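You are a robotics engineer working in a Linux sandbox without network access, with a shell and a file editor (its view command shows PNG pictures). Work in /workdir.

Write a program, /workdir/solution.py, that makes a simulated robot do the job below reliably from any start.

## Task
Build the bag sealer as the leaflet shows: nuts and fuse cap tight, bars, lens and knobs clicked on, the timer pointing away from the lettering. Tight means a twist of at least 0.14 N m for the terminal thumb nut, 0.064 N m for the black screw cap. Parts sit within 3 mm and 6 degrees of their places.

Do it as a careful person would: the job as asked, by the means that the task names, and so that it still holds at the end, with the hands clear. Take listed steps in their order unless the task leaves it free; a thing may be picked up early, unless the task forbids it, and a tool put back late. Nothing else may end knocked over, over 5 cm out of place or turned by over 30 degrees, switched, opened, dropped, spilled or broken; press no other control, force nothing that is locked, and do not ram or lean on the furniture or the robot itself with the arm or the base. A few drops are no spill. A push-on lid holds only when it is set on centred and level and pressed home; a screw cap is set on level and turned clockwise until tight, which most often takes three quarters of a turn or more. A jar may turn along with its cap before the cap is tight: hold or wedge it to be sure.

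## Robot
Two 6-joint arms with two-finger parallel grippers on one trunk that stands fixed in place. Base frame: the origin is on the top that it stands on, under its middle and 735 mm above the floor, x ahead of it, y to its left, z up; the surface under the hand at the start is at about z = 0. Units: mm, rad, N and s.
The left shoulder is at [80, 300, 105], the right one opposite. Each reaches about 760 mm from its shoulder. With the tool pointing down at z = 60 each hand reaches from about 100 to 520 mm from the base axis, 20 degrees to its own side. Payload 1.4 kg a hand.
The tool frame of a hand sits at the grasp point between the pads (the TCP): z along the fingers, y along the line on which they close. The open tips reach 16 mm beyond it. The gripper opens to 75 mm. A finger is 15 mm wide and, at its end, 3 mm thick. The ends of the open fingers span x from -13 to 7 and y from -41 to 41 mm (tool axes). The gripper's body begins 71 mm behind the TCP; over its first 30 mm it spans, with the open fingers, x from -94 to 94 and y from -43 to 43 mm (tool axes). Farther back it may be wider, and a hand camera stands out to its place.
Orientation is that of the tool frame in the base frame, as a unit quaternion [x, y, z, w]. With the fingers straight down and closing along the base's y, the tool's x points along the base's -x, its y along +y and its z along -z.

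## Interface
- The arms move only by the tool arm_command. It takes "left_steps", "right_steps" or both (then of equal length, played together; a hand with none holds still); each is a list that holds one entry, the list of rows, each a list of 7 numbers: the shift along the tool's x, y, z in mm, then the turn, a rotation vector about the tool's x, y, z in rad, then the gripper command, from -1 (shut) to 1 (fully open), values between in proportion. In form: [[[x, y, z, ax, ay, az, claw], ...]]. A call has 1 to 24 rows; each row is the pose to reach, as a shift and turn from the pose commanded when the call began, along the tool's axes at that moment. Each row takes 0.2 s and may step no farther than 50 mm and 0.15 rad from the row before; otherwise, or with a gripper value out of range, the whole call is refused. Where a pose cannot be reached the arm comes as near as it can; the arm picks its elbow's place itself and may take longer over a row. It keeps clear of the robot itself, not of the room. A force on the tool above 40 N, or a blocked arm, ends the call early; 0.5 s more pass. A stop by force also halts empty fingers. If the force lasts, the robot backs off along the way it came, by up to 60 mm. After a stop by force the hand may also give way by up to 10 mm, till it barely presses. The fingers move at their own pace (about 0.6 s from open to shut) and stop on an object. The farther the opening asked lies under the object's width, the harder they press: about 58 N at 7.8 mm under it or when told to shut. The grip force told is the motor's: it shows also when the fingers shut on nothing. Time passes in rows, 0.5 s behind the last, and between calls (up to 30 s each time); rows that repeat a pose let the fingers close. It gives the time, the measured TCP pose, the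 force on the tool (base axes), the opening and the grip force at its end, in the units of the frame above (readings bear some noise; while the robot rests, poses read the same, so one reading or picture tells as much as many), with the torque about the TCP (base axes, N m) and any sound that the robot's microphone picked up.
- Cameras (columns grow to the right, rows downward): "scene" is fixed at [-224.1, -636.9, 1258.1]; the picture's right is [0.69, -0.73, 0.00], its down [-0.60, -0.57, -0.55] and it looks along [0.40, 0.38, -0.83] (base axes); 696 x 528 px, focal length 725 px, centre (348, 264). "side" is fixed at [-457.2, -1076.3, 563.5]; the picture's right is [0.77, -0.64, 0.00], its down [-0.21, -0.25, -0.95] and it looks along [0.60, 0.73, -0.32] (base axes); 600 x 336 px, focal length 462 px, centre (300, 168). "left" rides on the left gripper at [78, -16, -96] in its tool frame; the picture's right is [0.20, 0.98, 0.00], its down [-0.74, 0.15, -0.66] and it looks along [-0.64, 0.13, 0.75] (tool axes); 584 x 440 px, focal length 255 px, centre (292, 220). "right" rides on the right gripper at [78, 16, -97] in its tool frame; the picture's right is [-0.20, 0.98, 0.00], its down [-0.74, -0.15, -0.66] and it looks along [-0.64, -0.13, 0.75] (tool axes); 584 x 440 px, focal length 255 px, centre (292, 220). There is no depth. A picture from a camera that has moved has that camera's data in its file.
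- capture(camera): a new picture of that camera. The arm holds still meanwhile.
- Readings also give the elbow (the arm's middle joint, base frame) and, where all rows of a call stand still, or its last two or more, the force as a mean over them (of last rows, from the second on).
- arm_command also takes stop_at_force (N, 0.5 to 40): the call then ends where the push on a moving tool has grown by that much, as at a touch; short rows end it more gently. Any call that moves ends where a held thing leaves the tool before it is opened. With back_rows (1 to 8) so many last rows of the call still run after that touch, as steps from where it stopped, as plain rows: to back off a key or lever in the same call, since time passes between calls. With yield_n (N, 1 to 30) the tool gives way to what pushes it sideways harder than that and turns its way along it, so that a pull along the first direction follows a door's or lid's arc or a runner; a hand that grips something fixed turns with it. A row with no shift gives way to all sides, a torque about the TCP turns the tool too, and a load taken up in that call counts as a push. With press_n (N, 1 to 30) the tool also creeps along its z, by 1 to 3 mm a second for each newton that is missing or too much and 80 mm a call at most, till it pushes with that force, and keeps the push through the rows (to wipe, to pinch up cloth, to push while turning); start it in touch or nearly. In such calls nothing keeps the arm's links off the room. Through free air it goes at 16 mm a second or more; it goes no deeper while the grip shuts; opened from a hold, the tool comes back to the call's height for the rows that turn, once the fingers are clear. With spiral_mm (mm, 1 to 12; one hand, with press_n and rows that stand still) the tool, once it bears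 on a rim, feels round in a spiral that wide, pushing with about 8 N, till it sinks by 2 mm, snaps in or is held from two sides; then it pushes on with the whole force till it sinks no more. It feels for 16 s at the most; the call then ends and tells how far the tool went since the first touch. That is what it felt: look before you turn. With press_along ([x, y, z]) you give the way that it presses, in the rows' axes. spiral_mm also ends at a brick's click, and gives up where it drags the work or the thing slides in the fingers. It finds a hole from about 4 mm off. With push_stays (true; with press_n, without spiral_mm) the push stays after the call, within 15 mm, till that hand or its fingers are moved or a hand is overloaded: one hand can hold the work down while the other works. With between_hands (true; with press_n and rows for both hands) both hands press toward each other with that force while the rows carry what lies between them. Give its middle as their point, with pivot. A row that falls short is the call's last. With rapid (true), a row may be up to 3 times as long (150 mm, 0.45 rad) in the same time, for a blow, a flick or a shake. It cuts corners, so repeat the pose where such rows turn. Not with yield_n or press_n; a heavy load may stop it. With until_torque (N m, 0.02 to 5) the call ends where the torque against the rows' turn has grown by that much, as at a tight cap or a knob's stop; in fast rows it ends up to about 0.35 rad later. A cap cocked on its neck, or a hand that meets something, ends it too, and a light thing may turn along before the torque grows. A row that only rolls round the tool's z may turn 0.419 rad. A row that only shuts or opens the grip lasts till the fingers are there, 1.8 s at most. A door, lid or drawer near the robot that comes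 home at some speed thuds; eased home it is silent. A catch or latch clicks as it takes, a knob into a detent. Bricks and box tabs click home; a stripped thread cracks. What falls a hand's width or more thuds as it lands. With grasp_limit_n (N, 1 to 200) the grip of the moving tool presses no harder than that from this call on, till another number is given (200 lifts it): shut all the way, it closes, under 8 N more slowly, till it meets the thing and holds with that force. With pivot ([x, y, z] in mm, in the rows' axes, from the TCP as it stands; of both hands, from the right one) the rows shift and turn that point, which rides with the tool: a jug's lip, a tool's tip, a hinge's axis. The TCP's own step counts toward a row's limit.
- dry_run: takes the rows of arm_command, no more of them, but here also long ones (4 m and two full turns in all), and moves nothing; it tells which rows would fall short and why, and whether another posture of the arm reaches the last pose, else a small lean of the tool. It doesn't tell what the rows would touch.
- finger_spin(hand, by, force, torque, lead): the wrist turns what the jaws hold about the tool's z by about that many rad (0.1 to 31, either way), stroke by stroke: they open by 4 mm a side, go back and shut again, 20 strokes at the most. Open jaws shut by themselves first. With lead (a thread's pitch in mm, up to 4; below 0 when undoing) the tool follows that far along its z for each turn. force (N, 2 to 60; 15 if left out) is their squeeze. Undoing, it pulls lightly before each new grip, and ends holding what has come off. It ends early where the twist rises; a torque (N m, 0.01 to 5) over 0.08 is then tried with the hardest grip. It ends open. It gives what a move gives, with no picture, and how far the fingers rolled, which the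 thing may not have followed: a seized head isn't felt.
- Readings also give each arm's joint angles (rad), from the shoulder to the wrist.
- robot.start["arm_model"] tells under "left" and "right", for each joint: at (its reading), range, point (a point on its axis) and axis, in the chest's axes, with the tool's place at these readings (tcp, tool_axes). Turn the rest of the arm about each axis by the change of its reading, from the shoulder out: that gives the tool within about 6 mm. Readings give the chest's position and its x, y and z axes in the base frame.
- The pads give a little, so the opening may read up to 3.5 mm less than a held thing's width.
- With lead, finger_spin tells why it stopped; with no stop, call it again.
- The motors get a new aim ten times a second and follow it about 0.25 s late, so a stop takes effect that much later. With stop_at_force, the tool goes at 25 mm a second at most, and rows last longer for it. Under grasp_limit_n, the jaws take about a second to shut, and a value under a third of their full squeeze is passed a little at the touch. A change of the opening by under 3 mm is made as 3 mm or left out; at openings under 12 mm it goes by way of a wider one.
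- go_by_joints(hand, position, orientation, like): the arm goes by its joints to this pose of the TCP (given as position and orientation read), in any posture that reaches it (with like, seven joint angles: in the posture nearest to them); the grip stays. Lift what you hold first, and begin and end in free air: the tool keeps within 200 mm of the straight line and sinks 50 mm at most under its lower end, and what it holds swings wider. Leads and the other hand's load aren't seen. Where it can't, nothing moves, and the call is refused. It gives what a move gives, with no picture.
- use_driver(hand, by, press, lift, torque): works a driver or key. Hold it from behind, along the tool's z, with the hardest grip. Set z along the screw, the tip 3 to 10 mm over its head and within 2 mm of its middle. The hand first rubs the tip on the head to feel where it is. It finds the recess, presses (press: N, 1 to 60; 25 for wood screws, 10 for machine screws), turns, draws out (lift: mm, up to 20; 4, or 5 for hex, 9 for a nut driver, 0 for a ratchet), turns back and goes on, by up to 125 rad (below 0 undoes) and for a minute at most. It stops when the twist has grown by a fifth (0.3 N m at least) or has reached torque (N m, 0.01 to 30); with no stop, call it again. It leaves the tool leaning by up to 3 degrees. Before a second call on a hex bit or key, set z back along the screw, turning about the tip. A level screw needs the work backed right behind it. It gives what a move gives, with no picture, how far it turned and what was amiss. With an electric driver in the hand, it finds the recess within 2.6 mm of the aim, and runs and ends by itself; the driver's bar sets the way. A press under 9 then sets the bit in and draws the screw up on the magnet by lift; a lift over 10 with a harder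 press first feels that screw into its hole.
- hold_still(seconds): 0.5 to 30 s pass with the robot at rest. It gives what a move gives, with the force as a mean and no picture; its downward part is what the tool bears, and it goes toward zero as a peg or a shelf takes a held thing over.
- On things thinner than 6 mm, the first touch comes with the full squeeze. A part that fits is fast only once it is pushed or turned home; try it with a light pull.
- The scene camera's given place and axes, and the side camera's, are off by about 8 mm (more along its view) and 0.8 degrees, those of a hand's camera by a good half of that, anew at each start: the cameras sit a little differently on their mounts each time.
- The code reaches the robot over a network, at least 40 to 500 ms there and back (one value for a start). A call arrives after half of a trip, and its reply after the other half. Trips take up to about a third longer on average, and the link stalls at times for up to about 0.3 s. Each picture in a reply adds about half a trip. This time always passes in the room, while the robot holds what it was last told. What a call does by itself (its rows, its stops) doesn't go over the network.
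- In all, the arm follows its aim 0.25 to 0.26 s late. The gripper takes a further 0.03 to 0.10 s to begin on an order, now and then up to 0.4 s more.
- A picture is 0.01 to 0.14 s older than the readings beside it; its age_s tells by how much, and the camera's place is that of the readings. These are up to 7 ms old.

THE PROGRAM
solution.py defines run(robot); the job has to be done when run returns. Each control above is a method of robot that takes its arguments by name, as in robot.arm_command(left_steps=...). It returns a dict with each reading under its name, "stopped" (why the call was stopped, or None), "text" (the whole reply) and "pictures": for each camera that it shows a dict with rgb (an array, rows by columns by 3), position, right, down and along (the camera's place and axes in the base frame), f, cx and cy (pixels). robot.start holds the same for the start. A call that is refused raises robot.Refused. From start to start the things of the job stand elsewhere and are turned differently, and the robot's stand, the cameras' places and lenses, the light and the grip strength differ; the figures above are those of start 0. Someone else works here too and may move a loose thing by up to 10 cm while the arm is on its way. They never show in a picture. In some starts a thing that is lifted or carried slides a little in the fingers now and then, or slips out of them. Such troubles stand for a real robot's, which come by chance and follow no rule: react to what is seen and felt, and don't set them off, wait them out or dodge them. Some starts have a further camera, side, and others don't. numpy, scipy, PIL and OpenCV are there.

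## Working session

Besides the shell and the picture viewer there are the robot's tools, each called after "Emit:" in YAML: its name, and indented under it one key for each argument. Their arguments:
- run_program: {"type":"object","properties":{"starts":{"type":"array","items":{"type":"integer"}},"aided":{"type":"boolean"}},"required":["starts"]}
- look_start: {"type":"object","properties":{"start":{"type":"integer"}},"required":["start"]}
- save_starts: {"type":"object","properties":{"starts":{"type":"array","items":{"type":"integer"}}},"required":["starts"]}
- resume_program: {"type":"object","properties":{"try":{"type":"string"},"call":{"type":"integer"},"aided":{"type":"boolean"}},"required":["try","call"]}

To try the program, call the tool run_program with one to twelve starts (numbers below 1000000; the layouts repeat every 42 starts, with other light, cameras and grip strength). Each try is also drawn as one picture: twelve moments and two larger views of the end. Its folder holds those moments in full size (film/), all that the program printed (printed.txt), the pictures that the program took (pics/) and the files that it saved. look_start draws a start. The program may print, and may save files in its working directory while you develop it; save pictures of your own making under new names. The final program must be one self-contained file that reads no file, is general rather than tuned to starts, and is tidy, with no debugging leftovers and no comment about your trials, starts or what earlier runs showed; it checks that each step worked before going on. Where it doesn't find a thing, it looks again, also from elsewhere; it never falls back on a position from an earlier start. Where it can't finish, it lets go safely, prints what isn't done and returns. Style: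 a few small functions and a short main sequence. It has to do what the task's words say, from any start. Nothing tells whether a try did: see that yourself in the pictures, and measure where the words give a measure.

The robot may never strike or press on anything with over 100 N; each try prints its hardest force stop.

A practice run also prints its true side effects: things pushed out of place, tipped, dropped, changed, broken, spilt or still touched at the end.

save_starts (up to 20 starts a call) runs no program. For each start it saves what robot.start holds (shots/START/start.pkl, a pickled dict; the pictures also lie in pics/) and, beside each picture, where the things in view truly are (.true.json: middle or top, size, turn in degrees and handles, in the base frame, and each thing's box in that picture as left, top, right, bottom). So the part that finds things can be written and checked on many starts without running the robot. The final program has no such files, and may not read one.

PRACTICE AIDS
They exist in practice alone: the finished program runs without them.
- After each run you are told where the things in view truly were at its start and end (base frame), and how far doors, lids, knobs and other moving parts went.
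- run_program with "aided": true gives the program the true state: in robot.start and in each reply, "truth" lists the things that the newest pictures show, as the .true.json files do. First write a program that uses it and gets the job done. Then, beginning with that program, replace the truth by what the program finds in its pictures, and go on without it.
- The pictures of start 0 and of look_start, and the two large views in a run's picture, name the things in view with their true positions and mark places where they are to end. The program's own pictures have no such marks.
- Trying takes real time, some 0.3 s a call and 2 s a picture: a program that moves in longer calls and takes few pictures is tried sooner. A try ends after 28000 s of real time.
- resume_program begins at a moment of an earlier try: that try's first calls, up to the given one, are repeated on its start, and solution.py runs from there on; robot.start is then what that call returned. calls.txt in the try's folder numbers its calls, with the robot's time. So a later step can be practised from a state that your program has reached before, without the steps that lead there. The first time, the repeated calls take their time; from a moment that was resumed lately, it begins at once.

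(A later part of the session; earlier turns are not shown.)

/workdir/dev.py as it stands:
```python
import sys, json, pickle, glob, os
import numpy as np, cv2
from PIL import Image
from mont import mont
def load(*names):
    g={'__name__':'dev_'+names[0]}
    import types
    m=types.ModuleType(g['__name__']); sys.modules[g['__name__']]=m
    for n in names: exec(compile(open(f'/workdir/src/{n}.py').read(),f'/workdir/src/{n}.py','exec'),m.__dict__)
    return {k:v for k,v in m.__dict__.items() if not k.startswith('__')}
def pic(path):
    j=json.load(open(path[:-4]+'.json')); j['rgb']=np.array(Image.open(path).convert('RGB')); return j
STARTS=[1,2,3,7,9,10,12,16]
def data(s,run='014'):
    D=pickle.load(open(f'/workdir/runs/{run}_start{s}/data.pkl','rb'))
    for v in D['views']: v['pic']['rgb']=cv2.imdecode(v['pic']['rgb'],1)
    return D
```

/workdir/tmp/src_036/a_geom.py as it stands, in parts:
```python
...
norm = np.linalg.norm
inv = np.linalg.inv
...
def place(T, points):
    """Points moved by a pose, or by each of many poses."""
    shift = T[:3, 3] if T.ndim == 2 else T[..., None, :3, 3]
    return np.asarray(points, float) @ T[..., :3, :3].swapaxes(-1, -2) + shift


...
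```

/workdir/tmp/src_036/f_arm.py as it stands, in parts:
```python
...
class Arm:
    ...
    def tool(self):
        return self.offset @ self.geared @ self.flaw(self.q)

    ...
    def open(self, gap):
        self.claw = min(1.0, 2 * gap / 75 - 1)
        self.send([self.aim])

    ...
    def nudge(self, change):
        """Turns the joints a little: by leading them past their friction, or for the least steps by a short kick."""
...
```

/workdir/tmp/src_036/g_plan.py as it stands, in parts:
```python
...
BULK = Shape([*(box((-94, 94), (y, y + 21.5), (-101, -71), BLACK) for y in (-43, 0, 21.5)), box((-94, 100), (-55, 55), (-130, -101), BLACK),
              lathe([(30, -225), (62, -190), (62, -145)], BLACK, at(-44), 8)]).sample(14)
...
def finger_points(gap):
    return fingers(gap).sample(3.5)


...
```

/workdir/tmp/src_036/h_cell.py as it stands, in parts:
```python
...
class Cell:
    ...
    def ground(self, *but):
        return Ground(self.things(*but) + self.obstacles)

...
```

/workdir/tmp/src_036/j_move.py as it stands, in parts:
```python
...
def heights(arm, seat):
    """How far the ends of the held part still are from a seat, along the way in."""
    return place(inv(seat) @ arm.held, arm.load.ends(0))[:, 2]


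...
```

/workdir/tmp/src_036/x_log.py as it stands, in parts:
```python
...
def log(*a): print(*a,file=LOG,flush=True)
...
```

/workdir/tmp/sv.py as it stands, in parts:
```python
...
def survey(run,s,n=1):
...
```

```bash
cd /workdir && for s in 48 53 56; do echo "#$s"; grep -B6 "did not get round" runs/036_start$s/log.txt | grep -vE "dry|^--" | cut -c1-190; done; echo; grep -B12 "out of reach$" runs/036_start48/log.txt | cut -c1-200; grep -B16 "cap does not come" runs/036_start54/log.txt | grep -vE "locate" | cut -c1-170;  grep -B3 "pin is not where" runs/036_start56/log.txt | cut -c1-150; grep "RES pin" runs/036_start56/log.txt;  grep -B3 "nut is not where" runs/036_start47/log.txt | cut -c1-150; grep "RES nut" runs/036_start47/log.txt
```

```text
#48
    see h40 [51.3] [-0.9  0.6 -0.2  0.2  0.1  0. ] miss [ 9.7  1.8 39.  -0.5 -0.4  0.4]
    settled 1 0.6 [1.3]
    see h14 [50.7 34.4] [-1.8  1.1 -0.7  0.4  0.3  0. ] miss [ 3.7  0.1 12.6 -0.5 -0.1  0.2]
    UNSETTLED 2.0 [-5.5] extra [[0, 0, 0, 25, 0, 0], [0, 25, 25, 0, 25, 0], [0, -12, -6, -4, -2, -3], [21, -1, -8, -5, 7, -2]]
    see h0 [48.4 34.8 30.1] [-0.4  1.5 -0.2  0.9  0.3  0. ] miss [ 1.6  1.4  4.6 -0.1  0.9 -0. ]
TROUBLE the fingers did not get round the spring
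#53
    see h40 [75.1] [ 0.1  0.6  0.2 -0.   0.   0. ] miss [ 8.6  0.6 38.5  0.  -0.3 -0.3]
    settled 2 1.1 [-0.4]
    see h14 [75.2 77.5] [-0.6 -0.2  0.5 -0.1  0.1 -0. ] miss [ 3.7  0.1 13.7  0.3 -0.4 -0.2]
      bore lens 0.0 -12.114020439818763
    UNSETTLED 1.1 [-6.2] extra [[0, 0, 0, 25, 0, 0], [0, 25, 23, 0, 25, 0], [0, -16, -1, -9, -2, -8], [15, 0, 10, -5, -6, -10]]
    see h0 [75.2 77.9 76.7] [-0.2  0.2  0.7 -0.1  0.   0. ] miss [ 1.9 -0.1  5.6  0.2  1.  -0. ]
TROUBLE the fingers did not get round the lens
#56
    see h40 [41.7] [ 0.3 -0.2  1.6  0.   0.   1.8] miss [ 7.  -2.3 35.9 -0.1 -0.3 -1.7]
    settled 1 1.1 [0.3 0.2]
    see h14 [39.4 35.2] [-3.2 -0.7  4.4  0.2  0.9  0.8] miss [5.5 0.4 9.7 0.  0.9 0.5]
    settled 1 1.1 [-0.5 -0.2]
    see h0 [51.4 38.7 41.4] [1.7 0.4 1.  0.2 0.2 0.2] miss [-4.8  1.1  5.1  0.2 -1.1  0.9]
TROUBLE the fingers did not get round the strip
    see h40 [64.7] [0.5 1.1 0.4 0.1 0.3 0. ] miss [-3.6  0.1 38.6  0.4  0.3 -0.3]
    settled 0 0.9 [-0.5]
    see h14 [65.  63.4] [-0.6  0.7  1.3 -0.8  1.1 -0. ] miss [-1.3 -0.3 13.2  1.4  1.  -0.6]
    UNSETTLED 1.6 [-6.6] extra [[0, 0, 0, 25, 0, 0], [0, 25, 25, 0, 25, 0], [-2, -16, -6, -15, -8, 2], [6, -4, -14, -5, 1, -8]]
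    see h0 [64.1 63.1 56.7] [-0.4  0.8  1.5 -1.3  1.3  0. ] miss [-3.  -0.4  6.6  0.1 -0.1 -0.1]
TROUBLE the fingers did not get round the nut

  push 18 [ -8.2   0.6 -12.9] tilt 3.4  F [-1.1 -1.  13.1] gap 14.7
  push 22 [ -8.7   0.7 -13.8] tilt 3.5  F [-0.9 -0.3 19.2] gap 14.7
  push 26 [-10.1   0.9 -16. ] tilt 3.9  F [ 0.7 -1.4 23.3] gap 14.7
  push 30 [-10.5   0.8 -21.7] tilt 4.5  F [ 1.9 -1.7 28.2] gap 15.0
  push 34 [-11.    1.1 -23.7] tilt 4.7  F [ 2.4 -1.  32.4] gap 15.0
  push 38 [-10.9   1.  -24.4] tilt 4.7  F [ 2.3 -0.9 36.1] gap 15.0
  relaxed [ -7.9  -0.8 -14.8] tilt 2.9  F [-0.2  0.9  0.6] gap 15.0
    locate 0.41 0.41 [-0.3  1.9 -0.3  0.7 -0.1  0.2]
    measure 0.17 [ 0.5  0.   0.6  0.  -0.1 -0. ]
    SLID 0.51 [ -2.8  -0.3  -2.7  -0.1 -29.3   0.2]
  miss [ -3.2  -1.3 -10.5] tilt 26.4 t 2040.3
      >> right hand out of reach, approached as far as the arm can: row 3 (row 3: joint 4 at its end (1 is at the shoulder); short by 3.0 mm and 0.105 rad) []
TROUBLE the right arm was stopped: out of reach
    measure 0.55 [ 1.3  0.1 -2.5  0.5  3.7  0.2]
  miss [ 0.4  1.2 -4.5] tilt 4.9 t 1506.0
    UNSETTLED 0.8 [-2.8] extra [[1, -1, 0, 0, 4, 2], [0, 0, 0, 1, 12, 0], [1, -4, -4, -9, -1, -12], [-4, 14, 11, -7, -6, -8]]
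    measure 0.65 [-0.2 -0.  -0.2  0.  -0.1  0. ]
  miss [-1.2  0.5  0.6] tilt 4.2 t 1523.3
    settled 2 0.3 [-0.3]
    measure 0.55 [ 1.1  0.  -2.3  0.4  3.9  0.1]
  miss [ 0.1  0.3 -3.1] tilt 3.8 t 1527.0
    UNSETTLED 1.9 [0.5] extra [[3, 5, 4, 1, 7, -1], [0, 0, -2, 0, 11, 0], [1, -4, -12, -9, -5, -8], [-4, 6, 11, -3, -6, -8]]
    measure 0.67 [-0.2  0.  -0.2  0.1 -0.2  0. ]
  miss [ 0.2 -3.   5.4] tilt 5.0 t 1544.3
    UNSETTLED 0.7 [-2.5] extra [[0, 0, 0, -3, 0, 0], [0, 1, 0, 0, 14, 2], [1, -4, -12, -13, 2, -8], [-4, 2, 11, -7, 3, -4]]
TROUBLE the cap does not come over its place
    see h14 [62.6 61.3] [-1.5  2.7 -3.2  2.2 -2.   0. ] miss [ -0.2 -10.8  10.8   0.1  -0.5   0.3]
    UNSETTLED 2.0 [-2.2] extra [[0, 0, 0, 25, 0, 2], [0, 17, 16, 0, 8, 0], [-2, -16, -8, -5, -6, -3], [13, 0, 6, -12, 2, -12]]
    see h0 [58.4 61.2 25.6] [ 0.7  0.2 -1.5  2.3 -1.9 -0.1] miss [-0.4 -0.8  1.5  0.2 -0.1 -0.2]
TROUBLE the pin is not where it was
RES pin [ 279.2 -373.3    8.8] [-2.8 -4.3 -0.2] tilt 90/0 True
RES pin [ 278.9 -372.8    8.8] [-3.1 -3.8 -0.2] tilt 90/0 True
RES pin [ 277.5 -373.7    8.8] [-4.5 -4.7 -0.2] tilt 90/0 True
RES pin [ 278.3 -373.4    8.8] [-3.7 -4.4 -0.2] tilt 90/0 True
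RES pin [ 279.5 -371.9    8.8] [-3.5 -5.9 -0.2] tilt 90/0 True
    dry False every row is in reach
    dry False every row is in reach
    see h40 [0.8] [ 0.6 -0.6  0.2  0.   0.  -0. ] miss [10.2 -0.5 37.9  0.1 -0.1 -0.2]
TROUBLE the nut is not where it was
RES nut [467.6 389.9  13.1] [-1.4  1.9  0.1] tilt 0/0 True
RES nut [275.5 498.5  13.1] [-2.5  2.5  0.1] tilt 0/0 True
RES nut [333.5 482.8  13.1] [-0.5  1.8  0.1] tilt 0/0 True
```

```bash
cd /workdir && python3 - <<'EOF'
import numpy as np
np.set_printoptions(suppress=True,linewidth=220,precision=0)
for s in (53,56,48):
    L=[l.split() for l in open(f'runs/036_start{s}/nudge.txt')]
    A=np.array([[float(v) for v in l[2:]] for l in L]); t=A[:,0]; B=A[:,1:].reshape(len(A),-1,6)
    idx=[i for i in range(len(A)) if B[i,5,1]>=24 and L[i][1]=='-']
    i=idx[0]; print(s,L[i][0],t[i],'q',B[i,0])
    for k in range(i-7,i+3): print('  t%.0f ask'%t[k],B[k,1],'got',B[k,2],'lag',B[k,3],'extra',B[k,5])
EOF
ls runs/036_start53/*p_lens* runs/036_start56/*p_nut* runs/036_start48/*p_spring* | tr '\n' ' '
```

```text
53 right 1422.3 q [ 574.  201. 1977.  775. 1449. -489.]
  t1410 ask [  0.   6.  24. -36.   5.  -0.] got [ 0. -1.  3. -6. -5. -0.] lag [  2.   7.  21. -34.   3.   1.] extra [  0.   0.   0.   0. -10.  -8.]
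  t1412 ask [  4.   7.  21. -30.  10.   0.] got [ 1. -2.  2. -3. -2.  0.] lag [  5.   7.  21. -29.   9.   2.] extra [-8.  4.  4.  4.  0. -8.]
  t1414 ask [  3.   9.  18. -27.  12.   3.] got [-1. -2.  4. -6.  0.  2.] lag [  4.   8.  19. -27.  12.   3.] extra [ -4.   8.   8.   8.   4. -11.]
  t1416 ask [  4.  11.  14. -21.  12.   0.] got [ 1. -1.  1. -1.  0.  0.] lag [  4.  10.  15. -21.  12.   2.] extra [ 0. 12. 12. 12.  8. -8.]
  t1417 ask [  4.  12.  13. -20.  12.   0.] got [ 1. -1.  2. -2.  0.  0.] lag [  4.  11.  14. -21.  12.   1.] extra [ 4. 16. 16. 16. 12. -8.]
  t1419 ask [  0.  13.  11. -18.  11.  -0.] got [ 0. -3.  6. -9.  0. -0.] lag [  3.  13.  12. -18.  11.   1.] extra [ 0. 20. 20. 20. 16. -8.]
  t1421 ask [  0.  16.   5. -10.  12.   0.] got [ 0.  0. -0. -0.  0.  0.] lag [ 3. 16.  6. -9. 11.  3.] extra [ 0. 24. -6. 24. 20. -8.]
  t1422 ask [  0.  16.   6. -10.  11.  -0.] got [ 0.  0. -0.  0. -0. -0.] lag [  3.  16.   6. -10.  12.   0.] extra [ 0. 25. -2. 25. 24. -8.]
  t1424 ask [  4.  16.   6. -10.  11.  -0.] got [ 0. -2.  2. -2.  0. -0.] lag [  4.  16.   6. -10.  12.   1.] extra [ 7. 25.  2. 25. 25. -8.]
  t1426 ask [ 3. 18.  4. -8. 12.  0.] got [ 0.  0.  0. -0. -0.  0.] lag [ 3. 17.  4. -8. 12.  2.] extra [11. 25.  6. 25. 25. -8.]
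56 left 773.2 q [-731.  503. 1614. 1124. 1501.  916.]
  t762 ask [ -0.   7.  15. -27.   6.  -4.] got [ 0. -0. -0.  0. -0.  1.] lag [ -2.   6.  15. -27.   6.  -4.] extra [-2.  0.  4.  4. -7. -2.]
  t764 ask [ -0.   7.  15. -28.   6.  -5.] got [-0.  0. -0. -1. -2. -4.] lag [ -2.   7.  16. -28.   6.  -4.] extra [-2.  4.  8.  8. -3.  2.]
  t765 ask [ -0.   6.  15. -27.   8.  -0.] got [-0. -0.  0.  0.  0. -0.] lag [ -2.   6.  16. -27.   8.  -1.] extra [-2.  7. 12. 12.  3.  2.]
  t767 ask [ -0.   7.  15. -27.   8.  -0.] got [-0. -2.  3. -3.  0. -0.] lag [ -2.   6.  16. -27.   8.  -1.] extra [-2. 10. 16. 16.  7.  2.]
  t768 ask [ -0.   9.  12. -24.   8.  -0.] got [-0. -2.  3. -3. -2. -0.] lag [ -2.   8.  13. -24.   8.  -1.] extra [-2. 14. 20. 20. 11.  2.]
  t770 ask [  0.  11.   9. -21.   9.   0.] got [ 0. -0.  0. -0.  0.  0.] lag [  0.  10.  10. -21.   9.   1.] extra [-2. 18. 24. 24. 15.  2.]
  t772 ask [  3.  11.   9. -21.   9.   0.] got [ 1. -0.  0. -0. -0.  0.] lag [  0.  11.   9. -21.   9.   1.] extra [ 0. 22. 25. 25. 19.  2.]
  t773 ask [  0.  12.   8. -21.   9.   0.] got [ 0.  0. -0.  0. -0.  0.] lag [  2.  11.   9. -21.   9.   1.] extra [-2. 25. 25. 25. 23.  2.]
  t775 ask [  3.  12.   8. -21.   9.   0.] got [ 1. -2.  2. -2.  2.  0.] lag [  2.  11.   9. -21.   9.  -0.] extra [ 3. 25. 25. 25. 25.  2.]
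  t929 ask [ 0.  0.  0. -7.  2.  0.] got [0. 0. 0. 1. 1. 0.] lag [-2.  2. -3. -3. -3. -0.] extra [ -2. -16.  -6.   0.   1.   2.]
48 left 1476.3 q [   65.   -72.  2225.  1037.  1264. -1484.]
  t1461 ask [  0.   0.   0. -10.  -6.  -0.] got [ 0.  0.  0. -8. -1.  0.] lag [ 2. -5. -1. -6. -5. -0.] extra [  0. -12.  -6.   0.   0.  -3.]
  t1466 ask [  4.   8.  19. -35.   6.   4.] got [ 2. -4.  5. -7.  0.  2.] lag [  3.   8.  17. -34.   4.   1.] extra [-9.  0.  0.  0. -1. -4.]
  t1467 ask [  0.  12.  14. -29.   6.   0.] got [ 0. -0.  1. -1. -3.  0.] lag [  2.  12.  14. -28.   6.   2.] extra [ 0.  4.  4.  4.  3. -3.]
  t1469 ask [  0.  12.  13. -28.   9.  -0.] got [ 0. -3.  4. -6. -4. -0.] lag [  2.  12.  14. -27.   9.   0.] extra [ 0.  8.  8.  8.  0. -3.]
  t1471 ask [  4.  15.   9. -22.  12.   0.] got [ 1. -0. -0.  0. -0.  0.] lag [  4.  15.   9. -22.  12.   2.] extra [-7. 12. 12. 12.  4. -3.]
  t1472 ask [  3.  16.   9. -22.  12.   0.] got [ 0.  0. -0.  0. -0.  0.] lag [  4.  15.   9. -22.  12.   1.] extra [-3. 16. 16. 16.  8. -3.]
  t1474 ask [  3.  16.   9. -22.  12.   0.] got [-1. -0. -0.  0. -0.  0.] lag [  3.  15.  10. -22.  12.   1.] extra [ 1. 20. 20. 20. 12. -3.]
  t1476 ask [  5.  15.  10. -22.  12.  -0.] got [ 0.  1.  0. -1.  0. -0.] lag [  4.  15.  10. -22.  12.  -0.] extra [ 5. 24. 24. 24. 16. -3.]
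  t1478 ask [  4.  15.   9. -22.  12.   0.] got [-1. -1.  1. -1. -1.  0.] lag [  4.  14.  10. -22.  12.   2.] extra [ 9. 25. 25. 25. 20. -3.]
  t1480 ask [  5.  16.   9. -21.  14.   0.] got [ 2. -1.  1. -2.  2.  0.] lag [  5.  16.   9. -21.  14.   3.] extra [13. 25. 25. 25. 24. -3.]
runs/036_start48/s074_p_spring.pkl runs/036_start48/s075_p_spring.pkl runs/036_start48/s076_p_spring.pkl runs/036_start48/s077_p_spring.pkl runs/036_start48/s078_p_spring.pkl runs/036_start48/s079_p_spring.pkl runs/036_start53/s103_p_lens.pkl runs/036_start53/s104_p_lens.pkl runs/036_start53/s105_p_lens.pkl runs/036_start53/s106_p_lens.pkl runs/036_start53/s107_p_lens.pkl runs/036_start53/s108_p_lens.pkl runs/036_start56/s026_p_nut.pkl runs/036_start56/s027_p_nut.pkl runs/036_start56/s028_p_nut.pkl runs/036_start56/s037_p_nut.pkl runs/036_start56/s038_p_nut.pkl runs/036_start56/s039_p_nut.pkl runs/036_start56/s040_p_nut.pkl runs/036_start56/s041_p_nut.pkl runs/036_start56/s042_p_nut.pkl 
```

```bash
cd /workdir && cat sn.py | head -30; python3 sn.py runs/036_start53/s10[45]_p_lens.pkl runs/036_start56/s03[89]_p_nut.pkl runs/036_start48/s07[56]_p_spring.pkl -w 150 -s 1 -c 6
```

```text
import sys; sys.path.insert(0,'/workdir')
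from dev import *
globals().update(load('a_geom','c_see','d_models','x_dev'))
def show(f,w=110,scale=2,plain=False):
    d=pickle.load(open(f,'rb')); rgb=cv2.imdecode(d['rgb'],1)[...,::-1]
    v=View(dict(rgb=rgb,f=254.9,cx=292,cy=220),np.ones(3),d['T'],[(fingers(d['gap'],.7),inv(d['mount']))]); v.rgb=rgb.astype(np.float32)
    items=[(SHAPES.get(n) or body_shape(),T) for n,T in d['items']]
    sh,T=items[0]; c=place(T,(sh.points.min(0)+sh.points.max(0))/2)
    im=draw(v,[] if plain else items,scale,around(v,c,w),others=items); cv2.putText(im,f.split('/')[-2][-4:]+' '+f.split('/')[-1][:-4],(2,12),0,.45,(255,255,0)); return im
if __name__=='__main__':
    import argparse
    a=argparse.ArgumentParser(); a.add_argument('f',nargs='+'); a.add_argument('-c',type=int,default=4); a.add_argument('-w',type=int,default=100); a.add_argument('-s',type=int,default=2); a.add_argument('-p',action='store_true')
    a=a.parse_args(); mont([show(f,a.w,a.s,a.p) for f in a.f],a.c)
```

View /workdir/tmp/m.png

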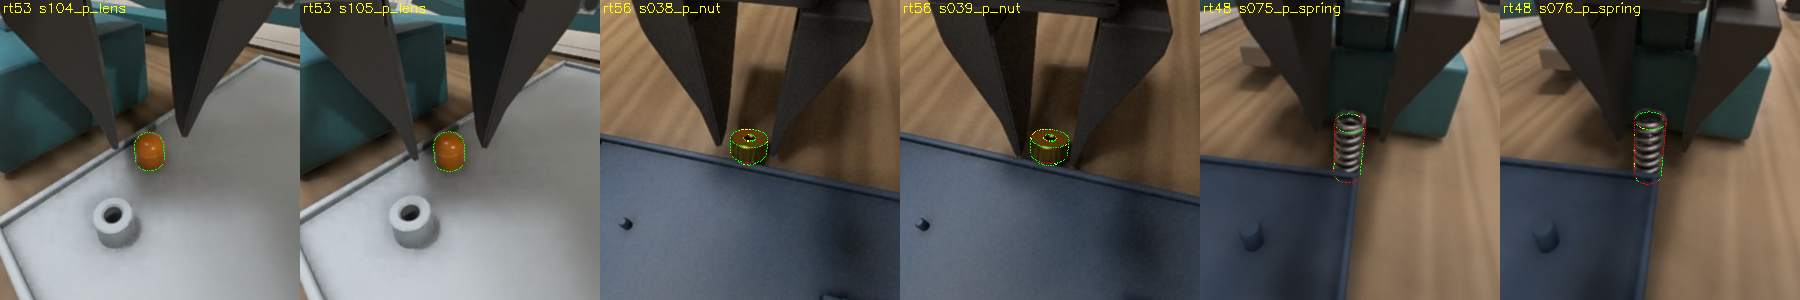

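```bash
cd /workdir/tmp && export OMP_NUM_THREADS=1 && cat > t29.py <<'EOF'
from sv import *
for s,f,n,name in ((53,'s105_p_lens',2,'lens'),(56,'s039_p_nut',3,'nut'),(48,'s076_p_spring',3,'spring')):
    c=survey('036',s,n); d=pickle.load(open(f'/workdir/runs/036_start{s}/{f}.pkl','rb')); tool=d['T']@inv(d['mount'])
    part=min([p for p in c.parts if p.name==name and not p.done],key=lambda p:norm(p.T[:3,3]-tool[:3,3]))
    g=c.ground(part); print(s,name,'gap',d['gap'],'tcp',tool[:3,3],'z',tool[:3,2]*100,'x',tool[:3,0]*100)
    for tag,P in (('fingers',finger_points(round(d['gap']))),('bulk',BULK)):
        W=place(tool,P)
        for m in (0,2,5,10):
            h=W[:,2]-g.heights(W,m); k=h.argmin(); print('  ',tag,m,'%.1f'%h[k],'tool',P[k],'at',W[k])
EOF
python3 t29.py; grep -E "^plan (lens|spring)" ../runs/036_start53/log.txt ../runs/036_start48/log.txt | cut -c1-150; grep -E "^plan nut" ../runs/036_start56/log.txt
```

```text
53 lens gap 32.0 tcp [ 329.6 -117.6   32.1] z [ 13.6  23.8 -96.2] x [-48.1 -83.3 -27.4]
   fingers 0 9.3 tool [  6.  -18.6  15.8] at [ 345.  -128.2   15.3]
   fingers 2 7.9 tool [-4.5 17.8 15.8] at [ 318.5 -101.2   18.2]
   fingers 5 6.5 tool [-68.  35. -53.] at [324.8 -56.2 101.8]
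   fingers 10 -2.1 tool [-61.3  32.7 -46. ] at [324.5 -61.2  93.2]
   bulk 0 31.0 tool [-94.   32.2 -71. ] at [337.2 -40.2 126.3]
   bulk 2 30.8 tool [-94.   32.2 -71. ] at [337.2 -40.2 126.3]
   bulk 5 27.3 tool [-80.6  21.5 -71. ] at [340.1 -56.7 122.6]
   bulk 10 23.6 tool [-67.1  43.  -71. ] at [315.  -57.2 118.9]
56 nut gap 26.5 tcp [348.4 494.3  27.2] z [  2.   -8.1 -99.7] x [  1.5 -99.7   8.1]
   fingers 0 10.8 tool [-4.5 14.8 15.8] at [333.9 497.3  10.8]
   fingers 2 1.3 tool [ 6.  15.6 15.8] at [333.2 486.8  11.6]
   fingers 5 1.1 tool [ 2.5 13.  15.8] at [335.8 490.3  11.4]
   fingers 10 0.7 tool [-1.9 15.  15.8] at [333.7 494.6  11. ]
   bulk 0 87.9 tool [ 13.4  43.  -71. ] at [304.2 486.   98.2]
   bulk 2 87.9 tool [ 13.4  43.  -71. ] at [304.2 486.   98.2]
   bulk 5 87.9 tool [ 13.4  43.  -71. ] at [304.2 486.   98.2]
   bulk 10 87.9 tool [ 13.4  43.  -71. ] at [304.2 486.   98.2]
48 spring gap 33.6 tcp [297.  273.5  41.7] z [  0.9 -26.9 -96.3] x [  2.1  96.3 -26.8]
   fingers 0 16.1 tool [-72.   20.9 -57.2] at [315.9 219.2 116.4]
   fingers 2 12.6 tool [-68.   20.8 -53. ] at [315.9 221.9 111.3]
   fingers 5 6.5 tool [-63.3  20.4 -48.1] at [315.7 225.2 105.2]
   fingers 10 -2.5 tool [-56.2  19.9 -40.6] at [315.3 230.   96.2]
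   bulk 0 28.2 tool [-80.6  21.5 -71. ] at [316.2 214.6 132. ]
   bulk 2 27.2 tool [-80.6  21.5 -71. ] at [316.2 214.6 132. ]
   bulk 5 26.6 tool [-80.6  21.5 -71. ] at [316.2 214.6 132. ]
   bulk 10 25.7 tool [-80.6 -21.5 -71. ] at [273.2 215.4 131.4]
../runs/036_start53/log.txt:plan spring left take 0.2 on 0.5 direct 0.7 spots 0 contact [ 0  0 31] tilt -7.5 inset 7
../runs/036_start53/log.txt:plan lens right take 0.7 on 1.1 direct 1.7 spots 0 contact [0 0 9] tilt -15.0 inset 11
../runs/036_start53/log.txt:plan lens left take 2.8 on 1.1 direct 3.9 spots 0 contact [0 0 9] tilt 7.5 inset 11
../runs/036_start48/log.txt:plan spring left take 0.5 on 0.5 direct 1.0 spots 0 contact [ 0  0 31] tilt -15.0 inset 7
../runs/036_start48/log.txt:plan spring left take 1.0 on 1.4 direct 2.4 spots 0 contact [ 0  0 31] tilt 15.0 inset 7
../runs/036_start48/log.txt:plan lens right take 0.8 on 0.7 direct 1.5 spots 0 contact [0 0 9] tilt -15.0 inset 11
../runs/036_start48/log.txt:plan lens right take 1.9 on 4.1 direct 6.0 spots 0 contact [0 0 9] tilt 22.5 inset 11
plan nut left take 0.7 on 0.8 direct 1.5 spots 0 contact [ 0  0 10] tilt -15.0 inset 11
plan nut left take 1.8 on 0.8 direct 2.6 spots 0 contact [ 0  0 10] tilt -22.5 inset 7
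plan nut left take 2.7 on 2.4 direct 5.1 spots 0 contact [ 0  0 10] tilt -37.5 inset 11
```

```bash
cd /workdir && cat src/e12.py src/e11.py | cut -c1-200; grep -l getcwd src/e*.py; python3 - <<'EOF'
import re,glob,numpy as np
from collections import defaultdict
D=defaultdict(list)
for f in glob.glob('/workdir/runs/03[456]_*/log.txt'):
    part=None; seq=[]
    for l in open(f):
        if l.startswith('plan'): part=l.split()[1]
        m=re.match(r'  push (\d+) \[(.*?)\]',l)
        if m: seq.append([int(m[1]),*map(float,m[2].split())])
        elif l.startswith('  relaxed') and seq:
            z=float(re.match(r'  relaxed \[(.*?)\]',l)[1].split()[2]); S=np.array(seq); D[part].append((max(-S[:,3]-.25*S[:,0]),max(np.hypot(S[:,1],S[:,2])-.2*S[:,0]),z,f.split('/')[-2][2:])); seq=[]
for p,v in D.items():
    v.sort(reverse=True); print(p,len(v),' '.join('%.1f/%.1f/%.1f:%s'%x for x in v[:4]))
EOF
```

```text
def run(robot):
    arm=Arm.__new__(Arm); arm.robot,arm.side,arm.sign,arm.flaws=robot,'right',-1,FLAW_MEAN*0
    log([k for k in robot.start])
    arm.chain=Chain(robot.start['arm_model']['right'],np.array(robot.start['chest position']))
    arm.claw,arm.extra,arm.sounds,arm.refused=-1.0,np.zeros((2,2,6)),'',[]; arm.offset=np.eye(4); arm.load=None
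    arm.note(robot.start); arm.aim=arm.read; arm.anchor()
    show=lambda tag: log(tag,arm.q*1000,'lag',arm.lag*1000,arm.reply['right_wrist_force'])
    show('anchored')
    arm.follow([np.array([1.2306,0.4641,1.1844,1.2351,1.9576,1.4372])]); show('followed')
    for q in ([1.21,0.479,1.165,1.227,1.95,1.437],[1.21,0.469,1.26,1.142,1.95,1.437],[1.207,0.466,1.343,1.062,1.95,1.436],[1.184,0.473,1.332,1.067,1.948,1.419]):
        arm.creep(np.array(q)); show('crept')
    arm.anchor(); show('anchored')
def run(robot):
    cell=Cell(robot); rng=np.random.default_rng(1)
    arm=cell.arms[0]; log(arm.chain.limits*100)
    cell.travel(arm, posture(arm,*PARKED))
    n=0
    while n<60:
        T=at(rng.uniform(230,450),rng.uniform(0,450),rng.uniform(20,100))@turn(Z,rng.uniform(0,360))@turn(Y,rng.uniform(-55,55))@DOWN
        q,room=arm.chain.solve(T)
        if room[0]<0.1 or abs(q[0][5])<1.8: continue
        n+=1; q=q[0]; out=[]
        for rows,unwrap in ((8,0),(23,0),(8,1)):
            P=arm.chain.forward(np.linspace(arm.q,q,rows)[1:]); R=[]
            for U in P:
                t=twist(inv(arm.aim)@U)
                if unwrap and R:
                    alt=t[3:]*(1-2*np.pi/norm(t[3:]))
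                    if norm(alt-R[-1][3:6])<norm(t[3:]-R[-1][3:6]): t[3:]=alt
                R.append([*map(float,t),1.0])
            try: text=robot.dry_run(left_steps=[R])['text']
            except robot.Refused as e: text='REF '+str(e)
            out.append(text)
        log(n,q*100,'max turn %.2f'%max(norm(r[3:6]) for r in R),[t[:25] for t in out])
        if n<25 and 'every' not in out[0]: log('    ',out[0][:500])
bar 66 3.6/-0.1/-0.7:6_start47 2.8/-0.1/-0.8:4_start34 1.1/-0.9/-0.9:6_start53 1.0/1.1/-0.5:4_start34
timer 32 3.8/2.0/-2.6:4_start32 2.6/-0.1/0.3:6_start48 1.6/-0.6/-1.1:6_start43 1.0/0.6/-0.2:4_start37
lens 35 15.2/4.9/-14.8:6_start48 3.5/-1.4/1.8:6_start47 3.4/-0.3/0.8:6_start47 3.0/0.5/-0.2:4_start37
pin 32 2.2/0.4/1.3:6_start54 2.1/0.4/0.5:6_start47 1.7/-0.1/-0.5:6_start93 1.4/-0.5/-0.9:6_start43
knob 31 5.3/2.1/-5.1:4_start31 4.8/2.9/-5.4:4_start33 4.5/4.1/-4.5:5_start44 4.5/3.7/-4.6:4_start41
```

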